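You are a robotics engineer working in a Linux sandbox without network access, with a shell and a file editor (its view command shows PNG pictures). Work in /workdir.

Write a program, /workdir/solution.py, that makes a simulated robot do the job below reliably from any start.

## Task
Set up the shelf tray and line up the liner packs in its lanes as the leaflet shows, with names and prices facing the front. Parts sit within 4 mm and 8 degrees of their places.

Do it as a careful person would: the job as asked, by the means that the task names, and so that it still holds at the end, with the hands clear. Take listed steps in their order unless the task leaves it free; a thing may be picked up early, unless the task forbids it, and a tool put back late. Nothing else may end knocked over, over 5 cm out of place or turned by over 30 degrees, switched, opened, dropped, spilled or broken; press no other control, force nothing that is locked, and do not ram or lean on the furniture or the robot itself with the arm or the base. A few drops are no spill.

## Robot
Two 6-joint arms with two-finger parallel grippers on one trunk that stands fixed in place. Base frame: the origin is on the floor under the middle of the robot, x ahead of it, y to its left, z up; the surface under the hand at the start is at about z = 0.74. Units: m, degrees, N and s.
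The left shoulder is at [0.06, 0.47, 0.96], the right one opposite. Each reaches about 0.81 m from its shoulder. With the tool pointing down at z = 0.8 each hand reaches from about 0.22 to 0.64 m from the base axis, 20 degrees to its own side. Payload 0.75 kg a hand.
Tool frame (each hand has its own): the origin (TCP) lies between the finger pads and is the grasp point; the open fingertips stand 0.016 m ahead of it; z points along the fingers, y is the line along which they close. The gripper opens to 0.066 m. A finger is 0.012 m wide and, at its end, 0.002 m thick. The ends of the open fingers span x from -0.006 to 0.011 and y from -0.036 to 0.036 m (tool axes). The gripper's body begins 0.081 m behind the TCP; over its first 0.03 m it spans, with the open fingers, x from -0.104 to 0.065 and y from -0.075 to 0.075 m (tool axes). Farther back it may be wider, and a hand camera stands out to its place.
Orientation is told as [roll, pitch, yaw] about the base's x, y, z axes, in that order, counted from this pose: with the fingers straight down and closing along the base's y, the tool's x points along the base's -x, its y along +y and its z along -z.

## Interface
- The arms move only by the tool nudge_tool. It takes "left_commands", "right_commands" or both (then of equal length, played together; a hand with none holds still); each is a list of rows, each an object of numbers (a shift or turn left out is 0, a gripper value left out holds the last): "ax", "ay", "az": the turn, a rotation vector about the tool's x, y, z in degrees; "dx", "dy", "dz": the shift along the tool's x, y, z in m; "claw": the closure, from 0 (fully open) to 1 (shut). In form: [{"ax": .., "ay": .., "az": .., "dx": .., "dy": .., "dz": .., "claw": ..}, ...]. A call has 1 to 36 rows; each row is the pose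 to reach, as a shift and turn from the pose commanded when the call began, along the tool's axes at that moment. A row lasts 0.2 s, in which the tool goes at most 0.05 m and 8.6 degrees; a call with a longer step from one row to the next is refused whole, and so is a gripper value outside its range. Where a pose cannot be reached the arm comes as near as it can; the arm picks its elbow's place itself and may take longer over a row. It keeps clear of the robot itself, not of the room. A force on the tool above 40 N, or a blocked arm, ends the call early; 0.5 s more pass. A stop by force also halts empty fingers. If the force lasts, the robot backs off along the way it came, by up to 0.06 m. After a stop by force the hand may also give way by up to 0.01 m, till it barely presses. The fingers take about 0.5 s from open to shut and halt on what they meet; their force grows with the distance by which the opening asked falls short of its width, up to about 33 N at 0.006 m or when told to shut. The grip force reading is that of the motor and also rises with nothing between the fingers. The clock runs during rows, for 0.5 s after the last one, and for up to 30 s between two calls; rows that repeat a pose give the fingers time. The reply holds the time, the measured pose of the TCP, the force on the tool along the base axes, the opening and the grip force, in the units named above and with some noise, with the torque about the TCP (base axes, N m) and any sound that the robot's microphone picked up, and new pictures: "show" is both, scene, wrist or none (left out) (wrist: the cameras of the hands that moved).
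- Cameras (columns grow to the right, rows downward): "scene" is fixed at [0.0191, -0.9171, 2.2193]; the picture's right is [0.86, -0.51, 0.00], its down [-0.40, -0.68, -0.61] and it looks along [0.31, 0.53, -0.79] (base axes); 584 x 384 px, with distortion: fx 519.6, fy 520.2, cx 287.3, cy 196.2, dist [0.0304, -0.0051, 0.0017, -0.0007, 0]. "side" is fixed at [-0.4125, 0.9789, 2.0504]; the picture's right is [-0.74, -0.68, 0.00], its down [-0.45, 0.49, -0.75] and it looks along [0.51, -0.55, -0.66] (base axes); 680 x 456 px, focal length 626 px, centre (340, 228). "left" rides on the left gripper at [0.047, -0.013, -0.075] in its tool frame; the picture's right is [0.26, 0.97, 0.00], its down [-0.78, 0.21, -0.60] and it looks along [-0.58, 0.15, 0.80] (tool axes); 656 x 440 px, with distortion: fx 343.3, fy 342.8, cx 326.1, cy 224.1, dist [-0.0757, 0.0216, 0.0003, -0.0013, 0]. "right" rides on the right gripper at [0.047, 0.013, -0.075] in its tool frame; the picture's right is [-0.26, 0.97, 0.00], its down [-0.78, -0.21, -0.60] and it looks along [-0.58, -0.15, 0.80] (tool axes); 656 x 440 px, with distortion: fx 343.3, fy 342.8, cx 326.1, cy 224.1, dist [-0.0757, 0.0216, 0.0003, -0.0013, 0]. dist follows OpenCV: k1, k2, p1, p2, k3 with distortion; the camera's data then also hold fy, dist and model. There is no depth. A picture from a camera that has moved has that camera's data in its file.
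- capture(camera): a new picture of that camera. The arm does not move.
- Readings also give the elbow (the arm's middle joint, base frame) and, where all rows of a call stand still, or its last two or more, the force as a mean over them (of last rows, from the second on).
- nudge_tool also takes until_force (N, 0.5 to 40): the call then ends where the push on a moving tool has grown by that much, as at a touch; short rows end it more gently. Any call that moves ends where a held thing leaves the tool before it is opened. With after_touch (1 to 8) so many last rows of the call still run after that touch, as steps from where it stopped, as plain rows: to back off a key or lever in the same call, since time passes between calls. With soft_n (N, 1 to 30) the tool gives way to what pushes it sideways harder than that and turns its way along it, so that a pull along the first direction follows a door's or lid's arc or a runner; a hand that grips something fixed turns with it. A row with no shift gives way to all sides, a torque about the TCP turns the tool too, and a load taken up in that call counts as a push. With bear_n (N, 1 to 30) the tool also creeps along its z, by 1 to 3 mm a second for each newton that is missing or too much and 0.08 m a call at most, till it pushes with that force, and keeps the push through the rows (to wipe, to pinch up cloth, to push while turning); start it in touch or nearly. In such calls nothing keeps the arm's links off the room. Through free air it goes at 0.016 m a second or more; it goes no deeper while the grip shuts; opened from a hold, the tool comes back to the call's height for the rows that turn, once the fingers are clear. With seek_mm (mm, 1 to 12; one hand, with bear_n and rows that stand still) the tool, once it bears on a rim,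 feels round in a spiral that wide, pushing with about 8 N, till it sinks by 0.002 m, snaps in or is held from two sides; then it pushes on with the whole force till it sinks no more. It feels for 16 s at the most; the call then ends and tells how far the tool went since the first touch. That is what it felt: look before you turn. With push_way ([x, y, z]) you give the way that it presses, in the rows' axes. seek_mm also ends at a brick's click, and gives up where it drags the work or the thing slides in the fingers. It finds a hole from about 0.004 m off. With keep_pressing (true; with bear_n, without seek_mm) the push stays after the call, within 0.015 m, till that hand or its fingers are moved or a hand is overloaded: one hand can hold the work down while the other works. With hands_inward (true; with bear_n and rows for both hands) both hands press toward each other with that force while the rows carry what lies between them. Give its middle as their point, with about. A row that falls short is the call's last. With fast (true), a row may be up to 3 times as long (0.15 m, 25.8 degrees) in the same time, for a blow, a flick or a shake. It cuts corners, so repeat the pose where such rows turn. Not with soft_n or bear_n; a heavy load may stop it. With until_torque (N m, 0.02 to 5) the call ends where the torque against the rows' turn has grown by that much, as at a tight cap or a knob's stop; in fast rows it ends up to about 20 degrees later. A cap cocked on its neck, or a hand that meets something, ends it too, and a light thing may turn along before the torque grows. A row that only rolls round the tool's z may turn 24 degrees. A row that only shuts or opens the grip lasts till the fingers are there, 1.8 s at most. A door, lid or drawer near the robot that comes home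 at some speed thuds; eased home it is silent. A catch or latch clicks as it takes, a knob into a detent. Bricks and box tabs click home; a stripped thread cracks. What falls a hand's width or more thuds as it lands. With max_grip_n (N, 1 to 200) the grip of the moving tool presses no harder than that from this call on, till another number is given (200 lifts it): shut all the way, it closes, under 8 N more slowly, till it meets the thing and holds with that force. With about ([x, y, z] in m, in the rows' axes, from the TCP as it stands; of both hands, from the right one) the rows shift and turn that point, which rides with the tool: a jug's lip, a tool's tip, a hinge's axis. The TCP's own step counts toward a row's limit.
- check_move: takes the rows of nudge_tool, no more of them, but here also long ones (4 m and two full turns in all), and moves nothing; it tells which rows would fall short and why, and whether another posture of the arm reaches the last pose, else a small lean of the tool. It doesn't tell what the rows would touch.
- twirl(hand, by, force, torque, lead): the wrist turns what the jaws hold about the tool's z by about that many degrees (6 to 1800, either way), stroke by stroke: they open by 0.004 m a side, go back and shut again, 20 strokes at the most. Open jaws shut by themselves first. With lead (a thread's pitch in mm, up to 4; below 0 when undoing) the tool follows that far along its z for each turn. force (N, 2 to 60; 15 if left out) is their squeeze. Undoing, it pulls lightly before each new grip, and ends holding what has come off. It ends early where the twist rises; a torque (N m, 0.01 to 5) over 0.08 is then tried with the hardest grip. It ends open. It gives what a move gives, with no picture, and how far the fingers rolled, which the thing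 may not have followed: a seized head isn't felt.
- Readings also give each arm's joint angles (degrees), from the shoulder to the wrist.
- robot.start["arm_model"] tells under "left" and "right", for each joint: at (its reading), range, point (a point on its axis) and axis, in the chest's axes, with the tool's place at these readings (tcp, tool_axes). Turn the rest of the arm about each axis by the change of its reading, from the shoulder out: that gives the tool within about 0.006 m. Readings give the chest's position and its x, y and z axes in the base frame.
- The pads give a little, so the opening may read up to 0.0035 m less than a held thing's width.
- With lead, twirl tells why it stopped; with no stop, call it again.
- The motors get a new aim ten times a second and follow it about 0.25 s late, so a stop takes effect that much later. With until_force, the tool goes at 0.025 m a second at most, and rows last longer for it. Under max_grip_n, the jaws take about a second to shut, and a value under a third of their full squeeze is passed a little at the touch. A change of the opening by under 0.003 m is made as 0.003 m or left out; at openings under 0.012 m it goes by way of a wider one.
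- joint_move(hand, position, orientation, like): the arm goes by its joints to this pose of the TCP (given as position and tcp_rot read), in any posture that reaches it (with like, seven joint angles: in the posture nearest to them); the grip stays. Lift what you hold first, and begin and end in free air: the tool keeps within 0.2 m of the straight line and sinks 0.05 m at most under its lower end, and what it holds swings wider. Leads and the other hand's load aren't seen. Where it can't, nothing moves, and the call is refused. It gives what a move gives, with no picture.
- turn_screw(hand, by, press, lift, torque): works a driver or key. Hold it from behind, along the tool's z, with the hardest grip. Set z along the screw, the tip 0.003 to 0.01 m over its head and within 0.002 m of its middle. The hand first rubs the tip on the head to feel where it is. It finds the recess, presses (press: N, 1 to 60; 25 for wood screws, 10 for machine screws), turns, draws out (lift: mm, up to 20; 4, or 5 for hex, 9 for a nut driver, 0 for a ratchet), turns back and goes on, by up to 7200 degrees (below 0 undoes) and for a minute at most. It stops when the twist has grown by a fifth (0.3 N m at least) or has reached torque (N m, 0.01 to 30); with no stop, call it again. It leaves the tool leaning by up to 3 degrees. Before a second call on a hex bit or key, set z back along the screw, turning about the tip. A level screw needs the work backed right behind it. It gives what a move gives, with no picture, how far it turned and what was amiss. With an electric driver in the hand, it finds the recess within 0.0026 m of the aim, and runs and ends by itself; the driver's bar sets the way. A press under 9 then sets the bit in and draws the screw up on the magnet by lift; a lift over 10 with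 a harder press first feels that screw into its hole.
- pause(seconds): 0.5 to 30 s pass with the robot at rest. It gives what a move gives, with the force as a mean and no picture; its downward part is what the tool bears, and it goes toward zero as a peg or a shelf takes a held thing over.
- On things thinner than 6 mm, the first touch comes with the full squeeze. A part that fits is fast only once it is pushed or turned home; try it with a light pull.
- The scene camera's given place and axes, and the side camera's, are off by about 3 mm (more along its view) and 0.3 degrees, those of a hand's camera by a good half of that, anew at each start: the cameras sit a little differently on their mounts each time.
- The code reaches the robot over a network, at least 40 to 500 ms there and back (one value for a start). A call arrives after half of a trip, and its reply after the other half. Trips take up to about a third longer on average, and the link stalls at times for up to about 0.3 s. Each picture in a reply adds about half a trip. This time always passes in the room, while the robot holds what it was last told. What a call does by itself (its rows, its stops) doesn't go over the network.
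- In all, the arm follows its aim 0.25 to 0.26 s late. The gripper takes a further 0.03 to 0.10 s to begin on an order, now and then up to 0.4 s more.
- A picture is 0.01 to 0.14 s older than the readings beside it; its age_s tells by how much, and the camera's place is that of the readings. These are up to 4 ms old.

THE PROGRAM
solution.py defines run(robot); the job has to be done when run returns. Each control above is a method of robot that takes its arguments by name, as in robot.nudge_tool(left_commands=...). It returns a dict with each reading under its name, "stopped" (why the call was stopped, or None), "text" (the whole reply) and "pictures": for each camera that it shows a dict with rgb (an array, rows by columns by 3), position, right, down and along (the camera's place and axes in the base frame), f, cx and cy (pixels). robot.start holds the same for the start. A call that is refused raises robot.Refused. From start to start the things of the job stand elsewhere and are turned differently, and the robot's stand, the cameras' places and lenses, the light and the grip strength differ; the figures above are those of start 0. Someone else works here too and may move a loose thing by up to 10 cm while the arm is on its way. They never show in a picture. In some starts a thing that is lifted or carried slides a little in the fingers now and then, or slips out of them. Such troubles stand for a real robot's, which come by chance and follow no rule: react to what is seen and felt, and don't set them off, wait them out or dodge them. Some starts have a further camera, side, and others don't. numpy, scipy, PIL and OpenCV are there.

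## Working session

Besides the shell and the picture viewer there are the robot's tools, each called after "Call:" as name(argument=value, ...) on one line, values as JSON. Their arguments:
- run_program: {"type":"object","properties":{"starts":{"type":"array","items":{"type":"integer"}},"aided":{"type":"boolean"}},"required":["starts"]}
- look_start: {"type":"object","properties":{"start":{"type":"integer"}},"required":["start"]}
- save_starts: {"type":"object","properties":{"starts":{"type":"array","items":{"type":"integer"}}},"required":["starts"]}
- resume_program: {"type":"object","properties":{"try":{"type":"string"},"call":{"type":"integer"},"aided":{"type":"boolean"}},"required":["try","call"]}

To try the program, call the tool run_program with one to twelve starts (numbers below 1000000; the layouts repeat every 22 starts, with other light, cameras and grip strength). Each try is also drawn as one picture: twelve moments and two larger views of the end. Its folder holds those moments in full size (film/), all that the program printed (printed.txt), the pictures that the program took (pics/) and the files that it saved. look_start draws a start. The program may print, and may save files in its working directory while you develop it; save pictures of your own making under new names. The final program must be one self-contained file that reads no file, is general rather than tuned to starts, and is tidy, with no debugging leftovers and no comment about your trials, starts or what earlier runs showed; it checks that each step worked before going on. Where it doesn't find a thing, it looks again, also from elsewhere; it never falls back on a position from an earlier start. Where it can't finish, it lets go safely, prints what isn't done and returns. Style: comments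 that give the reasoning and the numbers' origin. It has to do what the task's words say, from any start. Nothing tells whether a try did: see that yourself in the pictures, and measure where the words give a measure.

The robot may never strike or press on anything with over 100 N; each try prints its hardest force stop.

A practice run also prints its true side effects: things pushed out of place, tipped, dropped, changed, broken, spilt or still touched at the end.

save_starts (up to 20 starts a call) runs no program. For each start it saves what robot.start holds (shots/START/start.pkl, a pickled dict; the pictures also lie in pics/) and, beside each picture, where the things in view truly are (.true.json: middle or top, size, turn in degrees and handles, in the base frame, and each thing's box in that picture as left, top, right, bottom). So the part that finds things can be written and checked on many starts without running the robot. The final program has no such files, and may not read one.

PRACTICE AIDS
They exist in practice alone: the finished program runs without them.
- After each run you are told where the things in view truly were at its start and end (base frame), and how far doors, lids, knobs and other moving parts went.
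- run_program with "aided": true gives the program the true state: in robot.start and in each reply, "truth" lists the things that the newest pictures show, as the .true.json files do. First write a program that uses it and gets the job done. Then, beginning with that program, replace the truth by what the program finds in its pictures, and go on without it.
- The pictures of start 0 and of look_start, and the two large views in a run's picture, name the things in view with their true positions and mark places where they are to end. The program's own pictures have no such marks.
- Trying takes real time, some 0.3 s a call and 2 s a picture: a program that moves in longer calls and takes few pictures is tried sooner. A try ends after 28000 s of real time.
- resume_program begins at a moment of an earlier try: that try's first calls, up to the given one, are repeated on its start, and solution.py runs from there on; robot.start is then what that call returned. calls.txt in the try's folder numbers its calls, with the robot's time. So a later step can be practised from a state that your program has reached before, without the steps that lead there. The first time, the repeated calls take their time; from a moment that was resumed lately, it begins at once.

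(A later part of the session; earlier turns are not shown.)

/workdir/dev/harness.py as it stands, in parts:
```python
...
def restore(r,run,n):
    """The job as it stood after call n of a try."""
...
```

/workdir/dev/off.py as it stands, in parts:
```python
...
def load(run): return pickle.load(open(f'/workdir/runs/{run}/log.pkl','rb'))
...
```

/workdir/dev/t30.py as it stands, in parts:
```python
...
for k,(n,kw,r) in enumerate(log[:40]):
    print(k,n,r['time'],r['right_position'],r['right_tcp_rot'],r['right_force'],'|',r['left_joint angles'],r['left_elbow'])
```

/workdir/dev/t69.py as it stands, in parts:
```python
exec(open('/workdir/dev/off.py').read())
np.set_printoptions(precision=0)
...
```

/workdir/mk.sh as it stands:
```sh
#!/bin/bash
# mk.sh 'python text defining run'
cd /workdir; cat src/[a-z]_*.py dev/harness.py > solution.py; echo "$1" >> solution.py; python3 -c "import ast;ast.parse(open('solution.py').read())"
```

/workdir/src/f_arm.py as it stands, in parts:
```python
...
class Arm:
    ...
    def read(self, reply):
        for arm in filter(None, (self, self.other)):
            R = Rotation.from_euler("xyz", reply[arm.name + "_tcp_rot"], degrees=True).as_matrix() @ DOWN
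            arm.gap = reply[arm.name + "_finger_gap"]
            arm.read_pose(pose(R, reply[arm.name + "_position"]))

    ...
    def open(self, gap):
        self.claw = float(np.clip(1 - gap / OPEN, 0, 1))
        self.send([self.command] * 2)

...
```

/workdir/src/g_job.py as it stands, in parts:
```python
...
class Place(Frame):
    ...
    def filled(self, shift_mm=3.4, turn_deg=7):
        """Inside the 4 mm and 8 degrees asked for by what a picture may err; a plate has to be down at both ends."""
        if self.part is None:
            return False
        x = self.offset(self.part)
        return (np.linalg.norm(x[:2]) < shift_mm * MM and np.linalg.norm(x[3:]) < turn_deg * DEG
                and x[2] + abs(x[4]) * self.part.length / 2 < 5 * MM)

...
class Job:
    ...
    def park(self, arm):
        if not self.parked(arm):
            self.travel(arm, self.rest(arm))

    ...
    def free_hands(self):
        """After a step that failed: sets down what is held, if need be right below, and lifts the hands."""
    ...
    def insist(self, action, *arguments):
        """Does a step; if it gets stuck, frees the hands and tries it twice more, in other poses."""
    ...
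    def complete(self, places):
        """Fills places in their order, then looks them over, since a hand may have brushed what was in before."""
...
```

View /workdir/runs/028_start10/film.png

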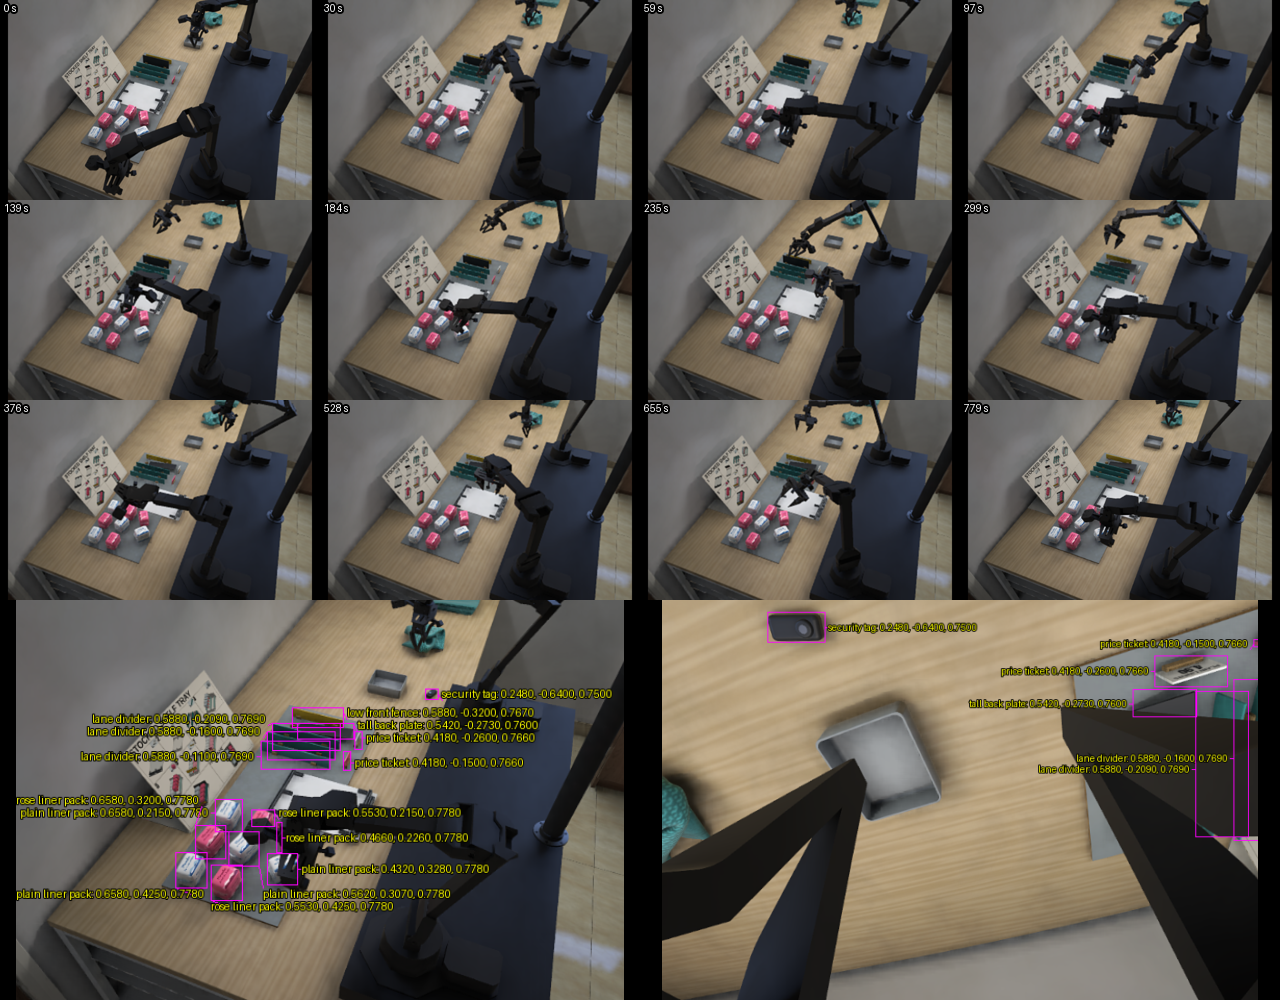

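```bash
cd /workdir && for f in runs/0{1[4-9],2}*/printed.txt; do echo "$f plates $(grep -c 'put at' $f) grasps $(grep -c '] grasp ' $f) first $(grep -m1 -o '^\[[0-9]*\]' $f) $(tail -1 $f | cut -c1-30) $(grep 'FORGET' $f | cut -c1-70 | tr '\n' ';')"; done
```

```text
runs/014_start0/printed.txt plates 0 grasps 0 first [43] calls 48 time 19.9 cpu 9 
runs/015_start0/printed.txt plates 4 grasps 0 first [43] calls 238 time 681.5 cpu 35 
runs/016_start0/printed.txt plates 8 grasps 0 first [238] calls 482 time 1241.2 cpu 13 
runs/017_start0/printed.txt plates 0 grasps 0 first [290] calls 445 time 1257.5 cpu 3 
runs/018_start0/printed.txt plates 0 grasps 0 first  calls 531 time 1389.6 cpu 5 
runs/019_start0/printed.txt plates 25 grasps 34 first [3] calls 927 time 2234.3 cpu 67 
runs/020_start1/printed.txt plates 5 grasps 3 first [3] calls 191 time 544.2 cpu 39 
runs/020_start11/printed.txt plates 8 grasps 19 first [3] calls 432 time 1090.1 cpu 63 [277] FORGET plain pack[448,221,836,-93] held;[287] FORGET plain pack[551,224,748,-90] ;[295] FORGET plain pack[445,223,748,-93] ;[303] FORGET plain pack[551,224,748,-89] ;[311] FORGET plain pack[446,223,748,-93] ;[357] FORGET plain pack[453,-1,753,-91] ;[405] FORGET plain pack[452,-4,753,-89] ;
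runs/020_start2/printed.txt plates 20 grasps 36 first [3] calls 873 time 1949.6 cpu 118 [340] FORGET plain pack[463,276,748,-120] ;[348] FORGET plain pack[463,277,748,-120] ;[404] FORGET plain pack[561,265,748,127] ;[412] FORGET plain pack[560,264,748,127] ;[420] FORGET plain pack[561,264,748,127] ;[621] FORGET rose pack[450,168,748,-96] ;[677] FORGET rose pack[557,167,748,-91] ;[765] FORGET rose pack[663,273,748,-97] ;
runs/020_start3/printed.txt plates 7 grasps 6 first [3] calls 524 time 1417.1 cpu 58 [219] FORGET divider[576,-172,767,3] held;
runs/021_start2/printed.txt plates 0 grasps 0 first  0.25 180 0 0.96 none left hand 
runs/022_start1/printed.txt plates 10 grasps 13 first [3] calls 442 time 1115.2 cpu 72 
runs/022_start2/printed.txt plates 16 grasps 24 first [3] calls 769 time 1791.5 cpu 94 
runs/022_start3/printed.txt plates 19 grasps 28 first [3] calls 872 time 2179.0 cpu 85 
runs/022_start4/printed.txt plates 18 grasps 27 first [3] calls 813 time 1930.8 cpu 70 [711] FORGET plain ticket[421,-261,748,-90] ;
runs/022_start5/printed.txt plates 16 grasps 27 first [3] calls 952 time 2218.3 cpu 81 [258] FORGET plain pack[441,318,748,-93] ;[270] FORGET plain pack[433,415,821,-95] held;
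runs/022_start6/printed.txt plates 10 grasps 14 first [3] calls 424 time 1155.8 cpu 46 [401] FORGET plain pack[655,432,834,-86] held;[421] FORGET plain pack[655,420,748,-93] ;
runs/023_start3/printed.txt plates 17 grasps 17 first [281] calls 759 time 1884.2 cpu 15 
runs/024_start3/printed.txt plates 2 grasps 6 first [281] calls 422 time 1133.0 cpu 65 [295] FORGET plain pack[433,275,834,-94] held;[358] FORGET plain pack[676,381,834,-86] held;
runs/025_start3/printed.txt plates 5 grasps 11 first [281] calls 512 time 1317.3 cpu 31 [295] FORGET plain pack[440,275,833,-93] held;[356] FORGET plain pack[660,380,832,-86] held;[420] FORGET plain pack[660,166,829,-84] held;
runs/026_start1/printed.txt plates 4 grasps 4 first [3] calls 478 time 1285.8 cpu 84 
runs/026_start5/printed.txt plates 22 grasps 32 first [3] calls 934 time 2249.8 cpu 77 [417] FORGET plain pack[651,424,748,-86] ;
runs/026_start6/printed.txt plates 21 grasps 35 first [3] calls 1034 time 2657.9 cpu 82 [518] FORGET plain pack[651,222,748,-85] ;[532] FORGET plain pack[649,221,748,-84] ;[546] FORGET plain pack[648,220,748,-83] ;[561] FORGET plain pack[648,220,748,-82] ;[575] FORGET plain pack[648,218,748,-81] ;
runs/026_start7/printed.txt plates 17 grasps 31 first [3] calls 904 time 2175.8 cpu 98 
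runs/026_start8/printed.txt plates 15 grasps 36 first [3] calls 894 time 2028.3 cpu 71 [396] FORGET plain pack[663,220,748,-86] ;
runs/026_start9/printed.txt plates 16 grasps 26 first [3] calls 798 time 1855.7 cpu 95 
runs/027_start9/printed.txt plates 8 grasps 8 first [316] calls 674 time 1650.9 cpu 19 
runs/028_start1/printed.txt plates 9 grasps 9 first [3] calls 367 time 938.4 cpu 47 
runs/028_start10/printed.txt plates 1 grasps 1 first [3] calls 298 time 778.8 cpu 33 [96] FORGET back plate[513,-129,833,32] held;
runs/028_start12/printed.txt plates 9 grasps 9 first [3] calls 401 time 967.1 cpu 33 
runs/028_start7/printed.txt plates 21 grasps 21 first [3] calls 990 time 2389.4 cpu 84 [438] FORGET plain pack[553,321,748,-90] ;
runs/028_start8/printed.txt plates 12 grasps 11 first [3] calls 504 time 1244.1 cpu 45 
runs/028_start9/printed.txt plates 17 grasps 17 first [3] calls 733 time 1754.6 cpu 72 [459] FORGET plain pack[629,195,748,-175] ;
```

```bash
cd /workdir && cat dev/off.py | head -60; cat dev/pics.py; python3 - <<'EOF'
exec(open('/workdir/dev/off.py').read())
log=load('028_start10')
for k in range(91,101):
    n,kw,r=log[k]
    print(k,n,r.get('time'),r.get('right_position'),r.get('right_finger_gap'),r.get('right_grasp_force'),r.get('right_force'),r.get('text','')[-300:].replace('\n',' | '), len(kw.get('right_commands',[])))
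for k in range(98,130):
    for t in log[k][2].get('truth',[]):
        if 'back' in t['name']: print(k,t); break
    else: continue
    break
EOF
```

```text
# offline helper: exec src + harness
exec(open('/workdir/dev/vz.py').read())
exec(open('/workdir/dev/harness.py').read())
def load(run): return pickle.load(open(f'/workdir/runs/{run}/log.pkl','rb'))
def thaw(r): return Logged.thaw(None,r)
def calibrated(run):
    """A job after locate_tray and calibration, replayed."""
    r=Logged(None,run,10**6); DEV['robot']=r; DEV['quiet']=10**6
    job=Job(r); c=pickle.load(open('/workdir/dev/cal009.pkl' if run=='009_start0' else f'/workdir/runs/{run}/cal.pkl','rb'))
    job.tray.T=job.home=c[2]; job.mat.put(job.tray.T@shift(2*MM))
    for a,x in zip(job.arms,c): a.errors,a.doubt,a.mount=x
    return job,r
def views(job,log,a,b):
    for k in range(a,min(b,len(log))):
        n,kw,r=log[k]
        for arm in job.arms:
            if arm.name+'_position' in r: arm.read(r)
        if n=='capture' and kw['camera'] in('left','right'):
            arm=job.arms[kw['camera']=='right']; p=thaw(r)['pictures'][arm.name]
            arm.read_pose(shift(*-arm.camera_shift)@camera_pose(p)@inv(camera_mount(arm.side)))
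            yield k,arm,arm.view(p)
def true_plates(job):
    T=job.home
    L=[('divider',38,-160,0),('divider',38,-210,0),('divider',38,-260,0),('back plate',38,-313.5,0),('fence',38,-370,0),('rose ticket',-132,-200,-90),('plain ticket',-132,-310,-90)]
    return [Part(k,T@flat(x*MM,y*MM,0,a)) for k,x,y,a in L]
def commands(log):
    """(k, side, command rows in joints, q before, q after, reply)"""
    at={};q={}
    def rd(r,h,s): return solve(s,pose(Rotation.from_euler("xyz", r[h + "_tcp_rot"], degrees=True).as_matrix() @ DOWN,r[h+'_position']))
    for k,(n,kw,r) in enumerate(log):
        for h,s in (('left',1),('right',-1)):
            if h+'_position' not in r: continue
            new=rd(r,h,s)
            if n=='joint_move' and kw['hand']==h:
                at[h]=pose(Rotation.from_euler("xyz", kw['orientation'], degrees=True).as_matrix() @ DOWN,kw['position'])
            if n=='nudge_tool' and h+'_commands' in kw:
                Ts=[at[h]@step(np.array([row.get(c,0) for c in ("dx", "dy", "dz", "ax", "ay", "az")])*(1,1,1,DEG,DEG,DEG)) for row in kw[h+'_commands']]
                yield k,s,np.array([solve(s,at[h])]+[solve(s,T) for T in Ts]),q[h],new,r
                at[h]=Ts[-1] if not r['stopped'] else chain(s,new)[2]
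            q[h]=new
def jac(s,q):
    T=chain(s,q)[2];J=[]
    for e in np.eye(6):
        U=chain(s,q+1e-4*e)[2];J.append(np.r_[U[:3,3]-T[:3,3],rotvec(U[:3,:3]@T[:3,:3].T)]/(1e-4*DEG))
    return np.array(J).T
def plot(x,y,c=None,title='',W=400,H=300):
    im=np.full((H,W,3),255,'uint8');x=np.asarray(x,float);y=np.asarray(y,float)
    if not len(x): return im
    lo=np.array([x.min(),y.min()]);hi=np.array([x.max(),y.max()])+1e-9
    P=lambda a,b:(int(30+(a-lo[0])/(hi[0]-lo[0])*(W-40)),int(H-20-(b-lo[1])/(hi[1]-lo[1])*(H-45)))
    cv2.line(im,P(lo[0],0),P(hi[0],0),(200,200,200));cv2.line(im,P(0,lo[1]),P(0,hi[1]),(200,200,200))
    pal=[(255,0,0),(0,0,255),(0,160,0),(0,160,255),(200,0,200),(0,0,0)]
    for i in range(len(x)): cv2.circle(im,P(x[i],y[i]),2,pal[int(c[i])%6 if c is not None else 0],-1)
    cv2.putText(im,f'x {lo[0]:.2f}..{hi[0]:.2f}  y {lo[1]:.2f}..{hi[1]:.2f}',(30,H-4),0,.45,(0,0,0));cv2.putText(im,title,(60,14),0,.5,(0,0,0))
    return im
def torques(s,q,r):
    h='left' if s>0 else 'right'; J=jac(s,q); T=chain(s,q)[2]
    Jw=J[:3]+np.cross(J[3:].T,-HAND*T[:3,2]).T
    return np.r_[(Jw.T@r[h+'_force'])[:3],(J[3:].T@r[h+'_torque'])[3:]]
def at(run,n,state=None):
# pics.py RUN cols scale calls... -> v/a.png
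import sys,pickle,cv2,numpy as np
sys.path.insert(0,'/workdir'); from mont import mont
log=pickle.load(open(f'/workdir/runs/{sys.argv[1]}/log.pkl','rb')); ims=[];L=[]
for k in map(int,sys.argv[4:]):
    for n,p in log[k][2]['pictures'].items():
        im=cv2.imdecode(p['rgb'],1)[...,::-1]; ims.append((255*(im/255.)**0.75).astype('uint8')); L.append(f'{k} {n}')
mont(ims,'/workdir/v/a.png',int(sys.argv[2]),float(sys.argv[3]),L)
91 nudge_tool 256.3 [0.5638, -0.2651, 0.8424] 0.0243 0.1 [-6.5, -2.9, -1.3]  8
92 nudge_tool 258.8 [0.564, -0.2651, 0.8081] 0.0243 0.2 [9.8, 4.6, -0.9]  9
93 nudge_tool 260.4 [0.564, -0.2652, 0.8082] 0.0018 32.8 [9.8, 3.9, 0.1]  4
94 nudge_tool 262.7 [0.5635, -0.2654, 0.8268] 0.0018 32.3 [-4.7, -3.0, -3.5]  8
95 nudge_tool 265.3 [0.5632, -0.2658, 0.8899] 0.0018 33.0 [0.0, -0.6, -2.9]  9
96 nudge_tool 268.1 [0.497, -0.1436, 0.8931] 0.0 24.9 [-4.6, -2.8, -1.8] 21, -0.3138, 1.129] | right joints allow a turn about the tool's z of: [170.0, -170.0] | chest position: [0.0, -0.0, 0.9597] | chest axes: [[1.0, 0.0, 0.0], [0.0, 1.0, 0.0], [0.0, 0.0, 1.0]] | heard: thud | stopped in row 8 (right hand): the held thing left the tool; the commanded pose is now the measured one 22
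97 nudge_tool 269.6 [0.497, -0.1436, 0.8932] 0.066 0.1 [-3.4, -2.2, -1.7]  2
98 joint_move 270.5 [0.4966, -0.1439, 0.8933] 0.066 0.1 [8.5, 6.5, 0.9]  0
99 nudge_tool 273.6 [0.4649, -0.2335, 0.9584] 0.066 0.1 [-7.1, -1.8, -4.0]  12
100 capture None None None None None  0
98 {'name': 'tall back plate', 'centre': [0.542, -0.273, 0.76], 'size': [0.192, 0.003, 0.07], 'yaw': 8.0, 'tilt': 102, 'foot_top_z': [0.748, 0.772]}
```

```bash
cd /workdir && grep -n "DEPTHS\b.*=\|depth = \|^FIRM" old/src_0{19,20,22,26}/g_job.py | cut -c1-200; grep -n -B12 -A3 "FORGET divider" runs/020_start3/printed.txt | cut -c1-200; cat dev/t54.py; ls runs/028_start10/states
```

```text
old/src_019/g_job.py:13:DEPTHS = {"back plate": 24 * MM, "fence": 10 * MM, "plain ticket": 14 * MM, "rose ticket": 14 * MM}
old/src_019/g_job.py:15:FIRM, GENTLE = 200, 15      # N: the full squeeze for plates; less for the soft packs
old/src_019/g_job.py:29:    depth = SHALLOW if shallow else DEPTHS.get(part.kind, 20 * MM)
old/src_020/g_job.py:12:DEPTHS = {"back plate": 24 * MM, "fence": 14 * MM, "plain ticket": 14 * MM, "rose ticket": 14 * MM}
old/src_020/g_job.py:17:FIRM, GENTLE = 200, 15      # N: the full squeeze for plates; less for the soft packs
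old/src_020/g_job.py:31:    depth = SHALLOW if shallow else DEPTHS.get(part.kind, 20 * MM)
old/src_022/g_job.py:14:DEPTHS = {"back plate": 24 * MM, "fence": 14 * MM, "plain ticket": 14 * MM, "rose ticket": 14 * MM}
old/src_022/g_job.py:19:FIRM, GENTLE = 200, 15      # N: the full squeeze for plates; less for the soft packs
old/src_022/g_job.py:33:    depth = SHALLOW if shallow else DEPTHS.get(part.kind, 20 * MM)
old/src_026/g_job.py:14:DEPTHS = {"back plate": 24 * MM, "fence": 14 * MM, "plain ticket": 14 * MM, "rose ticket": 14 * MM}
old/src_026/g_job.py:21:FIRM, GENTLE = 200, 15      # N: the full squeeze for plates; less for the soft packs
old/src_026/g_job.py:40:    depth = SHALLOW if shallow else DEPTHS.get(part.kind, 20 * MM)
38-[146]     fit back plate BAD 0.51 n=47 moved [-0.1 -0.2  1.  -0.2 -0.   0. ] sd [3.3 1.2 2.6 0.9 1.3 0.3]
39-[146]    measure r False back plate[567,5,792,91] held true-est [ 1.1 -3.5 -2.5] yaw 91.0 tilt 0
40-[154]   released back plate[566,5,755,90] true-est [ 1.1 -2.9 -1.2] yaw 90.0 tilt 3
41-[154] DONE back plate [ 0.4 -0.   2.7  2.  -0.1  0. ]  t 446.5
42-[154] grasp R divider[587,-158,748,0] tip [-98.   0.  22.] tilt 36 lean -0 cam 0.6
43-[165]  put at [ 8.  88.4  5.5] tip [-98.4  -0.   21.3] tilt 36 lean 0 cam 0.6
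44-  !! call 172: right hand out of reach, approached as far as the arm can: row 2 (row 2: the arm would meet the robot's body; short by 0.004 m and 0.0 degrees)
45-  !! call 178: right hand out of reach, approached as far as the arm can: row 8 (row 8: the arm would meet the robot's body; short by 0.006 m and 0.0 degrees)
46-  !! call 184: right hand out of reach, approached as far as the arm can: row 8 (row 8: the arm would meet the robot's body; short by 0.006 m and 0.0 degrees)
47-  !! call 190: right hand out of reach, approached as far as the arm can: row 7 (row 7: the arm would meet the robot's body; short by 0.005 m and 0.0 degrees)
48-[191] FREE HANDS after Stuck("the divider doesn't go down")
49-[191]  put at [ 158.1 -162.2    0.6] tip [-99.2   0.3  20.8] tilt 36 lean -3 cam 0.6
50:[219] FORGET divider[576,-172,767,3] held
51-  !! call 237: right hand out of reach, approached as far as the arm can: row 1 (row 1: the arm is stretched; short by 0.004 m and 0.0 degrees)
52-[238]     fit divider BAD 0.00 n=0 moved [ 2.4  0.  -0.  -1.1  0.   0.2] sd [29.5  4.1  0.2  1.   0.1  2.1]
53-  !! call 239: right hand out of reach, approached as far as the arm can: row 1 (row 1: the arm is stretched; short by 0.04 m and 7.0 degrees)
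exec(open('/workdir/dev/off.py').read())
np.set_printoptions(precision=1)
for run in sys.argv[1:]:
    log=load(run);M=meas(run);print(run)
    for i,m in enumerate(M):
        if m['part'] is None: continue
        kind,T,tag,_=m['before']['parts'][m['part']]
        if tag not in(0,1) or 'pack' in kind: continue
        a=m['before']['arms'][tag];T0=true_pose(1-2*tag,a['q'],a['errors'])@T
        P=min([p for pl in leaflet_steps(Frame(m['tray'])) for p in pl.poses()],key=lambda p:np.linalg.norm(difference(p,m['T'])*(1,1,.2,.01,.01,.1)))
        tr=log[m['call']][2]['truth']; tray=next((t for t in tr if 'tray' in t['name']),None)
        c=apply(m['T'],KINDS[kind][2]*MM/2*Z); t=min(tr,key=lambda t:np.linalg.norm(t['centre']-c))
        e=P[:3,:3].T@(c-m['tray'][:3,3]+m['tray'][2,3]*Z-(np.array(t['centre'])-np.r_[tray['centre'][:2],0]))/MM if tray else ''
        print(' ',m['call'],kind,'LR'[tag],'q3 %.0f'%a['q'][2],m['ok'],'before',mmdeg(difference(P,T0)),'after',mmdeg(difference(P,m['T'])),'est-true',e)
67.pkl
85.pkl
```

```bash
cd /workdir && ls runs/028_start9/states | tr '\n' ' '; cat >> dev/harness.py <<'EOF'
def go_on(run,n):
    def main(r):
        job=restore(r,run,n)
        try:
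            if not any(p.part for p in job.places): job.insist(job.pull_tray)
            if not job.places[12].part: job.complete(job.places[:-3]); job.insist(job.push_tray)
            job.complete(job.places)
        except Stuck as e: print('STUCK',e)
        job.free_hands()
        for a in job.arms: job.park(a)
        print([p.kind for p in job.places if not p.filled()])
    return main
EOF
./mk.sh 'def run(robot): dev_run(robot,go_on("028_start9",685),replay="028_start9",n=0,draw=save_fit,bad=1)'
```

```text
100.pkl 158.pkl 213.pkl 241.pkl 357.pkl 392.pkl 451.pkl 514.pkl 550.pkl 589.pkl 637.pkl 685.pkl 81.pkl 
```

Call:
resume_program(try="028_start9", call=685, aided=true)

```text
start 9: the program ran to its end; ended at 2160 s after 236 calls; force stops 0; side effects: none; picture: runs/029_start9/film.png
truly, at the start (base frame, m): lane divider middle [0.588, -0.11, 0.769], turned -90.0 degrees; lane divider middle [0.588, -0.16, 0.769], turned -90.0 degrees; lane divider middle [0.588, -0.21, 0.769], turned -90.0 degrees; tall back plate middle [0.588, -0.264, 0.783], turned 0.0 degrees; low front fence middle [0.588, -0.32, 0.767], turned 0.0 degrees; plain liner pack middle [0.658, 0.425, 0.778], turned -86.0 degrees; plain liner pack middle [0.633, 0.197, 0.778], turned -174.0 degrees; plain liner pack middle [0.553, 0.32, 0.778], turned -90.0 degrees; plain liner pack middle [0.448, 0.32, 0.778], turned -93.0 degrees; price ticket middle [0.418, -0.26, 0.766], turned -90.0 degrees; rose liner pack middle [0.647, 0.301, 0.778], turned -177.0 degrees; rose liner pack middle [0.553, 0.425, 0.778], turned -92.0 degrees; rose liner pack middle [0.553, 0.215, 0.778], turned -91.0 degrees; rose liner pack middle [0.448, 0.215, 0.778], turned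 -96.0 degrees; price ticket middle [0.418, -0.15, 0.766], turned -90.0 degrees; shelf tray middle [0.55, 0.05, 0.757], turned -90.0 degrees
truly, at the end (base frame, m): lane divider middle [0.558, 0.05, 0.775], turned -90.0 degrees; lane divider middle [0.559, -0.038, 0.775], turned -90.0 degrees; lane divider middle [0.559, 0.139, 0.775], turned -90.0 degrees; tall back plate middle [0.688, 0.049, 0.789], turned 90.0 degrees; low front fence middle [0.431, 0.049, 0.773], turned 90.0 degrees; plain liner pack middle [0.529, 0.092, 0.784], turned -90.0 degrees; plain liner pack middle [0.469, 0.095, 0.784], turned -90.0 degrees; plain liner pack middle [0.646, 0.095, 0.784], turned -89.0 degrees; plain liner pack middle [0.588, 0.093, 0.784], turned -90.0 degrees; price ticket middle [0.416, 0.094, 0.772], turned -90.0 degrees; rose liner pack middle [0.469, 0.006, 0.784], turned -89.0 degrees; rose liner pack middle [0.646, 0.005, 0.784], turned -90.0 degrees; rose liner pack middle [0.587, 0.005, 0.784], turned -90.0 degrees; rose liner pack middle [0.53, 0.005, 0.784], turned -90.0 degrees; price ticket middle [0.415, 0.006, 0.772], turned -90.0 degrees; security tag middle [0.248, -0.64, 0.75], turned -110.0 degrees
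1.2 1.8 0.5]
[870]     fit plain ticket BAD 0.00 n=0 moved [0. 0. 0. 0. 0. 0.] sd [2.  3.  0.5 4.  0.2 0.7]
[870]     fit plain ticket BAD 0.00 n=0 moved [0. 0. 0. 0. 0. 0.] sd [2.  2.  5.  4.  4.  0.7]
[870]    measure l False plain ticket[410,92,753,-90]  true-est [6.1 2.1 0.5] yaw -90.0 tilt 5
[872]   released plain ticket[412,92,754,-90] true-est [3.2 2.3 0.5] yaw -90.0 tilt 5
[872] DONE plain ticket [ 0.2  2.3  0.2 -2.4  0.1 -0. ] TRUE [-0.8  1.8  0.5] yaw -90.0 tilt 5 t 2043.0
[872] grasp R rose ticket[412,-153,748,-90] tip [ 0.  0. 22.] tilt -12 lean 0 cam 0.2
[883]  put at [-136.8  -44.2    5.5] tip [ 0.7  0.  21.8] tilt -12 lean -0 cam 0.2
[890]     fit rose ticket BAD 0.83 n=10 moved [ 0.1 -0.1 -0.  -0.1 -0.2  0. ] sd [1.8 0.8 1.6 1.1 1.9 0.5]
[894]   released rose ticket[410,4,753,-90] true-est [4.4 2.2 0.5] yaw -90.0 tilt 0
[894] DONE rose ticket [-0.1  0.4  0.2 -1.4  0.1 -0.1] TRUE [-1.2  0.8  0.5] yaw -90.0 tilt 0 t 2097.9
[920] INSPECT back plate True [-0.3 -1.2 -0.1  2.1  0.1 -0.1] TRUE [-0.  -0.9  0.5] yaw 90.0 tilt 0
[920] INSPECT divider True [ 1.   1.9  0.6 -3.1  0.   0.2] TRUE [0.  1.6 0.5] yaw -90.0 tilt 5
[920] INSPECT divider True [ 0.1 -0.3  0.4 -2.  -0.   0.1] TRUE [-1.   1.   0.5] yaw -90.0 tilt 0
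[920] INSPECT divider True [ 0.6 -0.3  0.6 -1.9  0.1 -0. ] TRUE [0.  1.4 0.5] yaw -90.0 tilt 0
[920] INSPECT plain pack True [-0.9 -1.8  0.2  0.1  0.   1.1] TRUE [-1.8 -2.   1. ] yaw -89.0 tilt 0
[920] INSPECT plain pack True [ 0.5 -0.8  0.9  0.4  0.1 -0.1] TRUE [ 0.2 -0.8  1. ] yaw -90.0 tilt 0
[920] INSPECT plain pack True [ 1.8  0.1 -0.2  0.1  0.   0.2] TRUE [ 1.2 -0.6  1. ] yaw -90.0 tilt 0
[920] INSPECT plain pack True [-1.1 -1.1 -0.1  0.1  0.1  0.1] TRUE [-1.8 -1.4  1. ] yaw -90.0 tilt 0
[920] INSPECT rose pack True [-0.3 -1.8  0.   0.   0.2  0.7] TRUE [-0.2 -2.   1. ] yaw -90.0 tilt 0
[920] INSPECT rose pack True [-0.6 -1.6 -0.1  0.1  0.1  0.5] TRUE [-0.2 -1.8  1. ] yaw -90.0 tilt 0
[920] INSPECT rose pack True [ 0.2  0.2 -0.6  0.   0.1 -0.1] TRUE [-0.2  0.4  1. ] yaw -90.0 tilt 0
[920] INSPECT rose pack True [-0.5 -1.  -0.6 -0.   0.1  1.3] TRUE [-1.2 -1.4  1. ] yaw -89.0 tilt 0
[920] INSPECT fence True [-0.6 -1.5 -0.3  5.1 -0.1 -0.2] TRUE [0.  2.  0.5] yaw 90.0 tilt 5
[920] INSPECT plain ticket True [ 0.3  2.6 -0.4 -1.5  0.  -0.2] TRUE [-0.8  1.8  0.5] yaw -90.0 tilt 5
[920] INSPECT rose ticket True [-0.7 -1.  -0.3  3.1  0.   0.2] TRUE [-1.2  0.8  0.5] yaw -90.0 tilt 0
[920] FREE HANDS after None
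[]
calls 921 time 2160.2 cpu 16
```

```bash
cd /workdir && ./mk.sh 'def run(robot): dev_run(robot,main,draw=save_fit,bad=1)' && cp -r src old/src_030 && df -h /workdir | tail -1 && du -sh runs
```

```text
/dev/vda        252G  5.8G   76G   8% /
4.2G	runs
```

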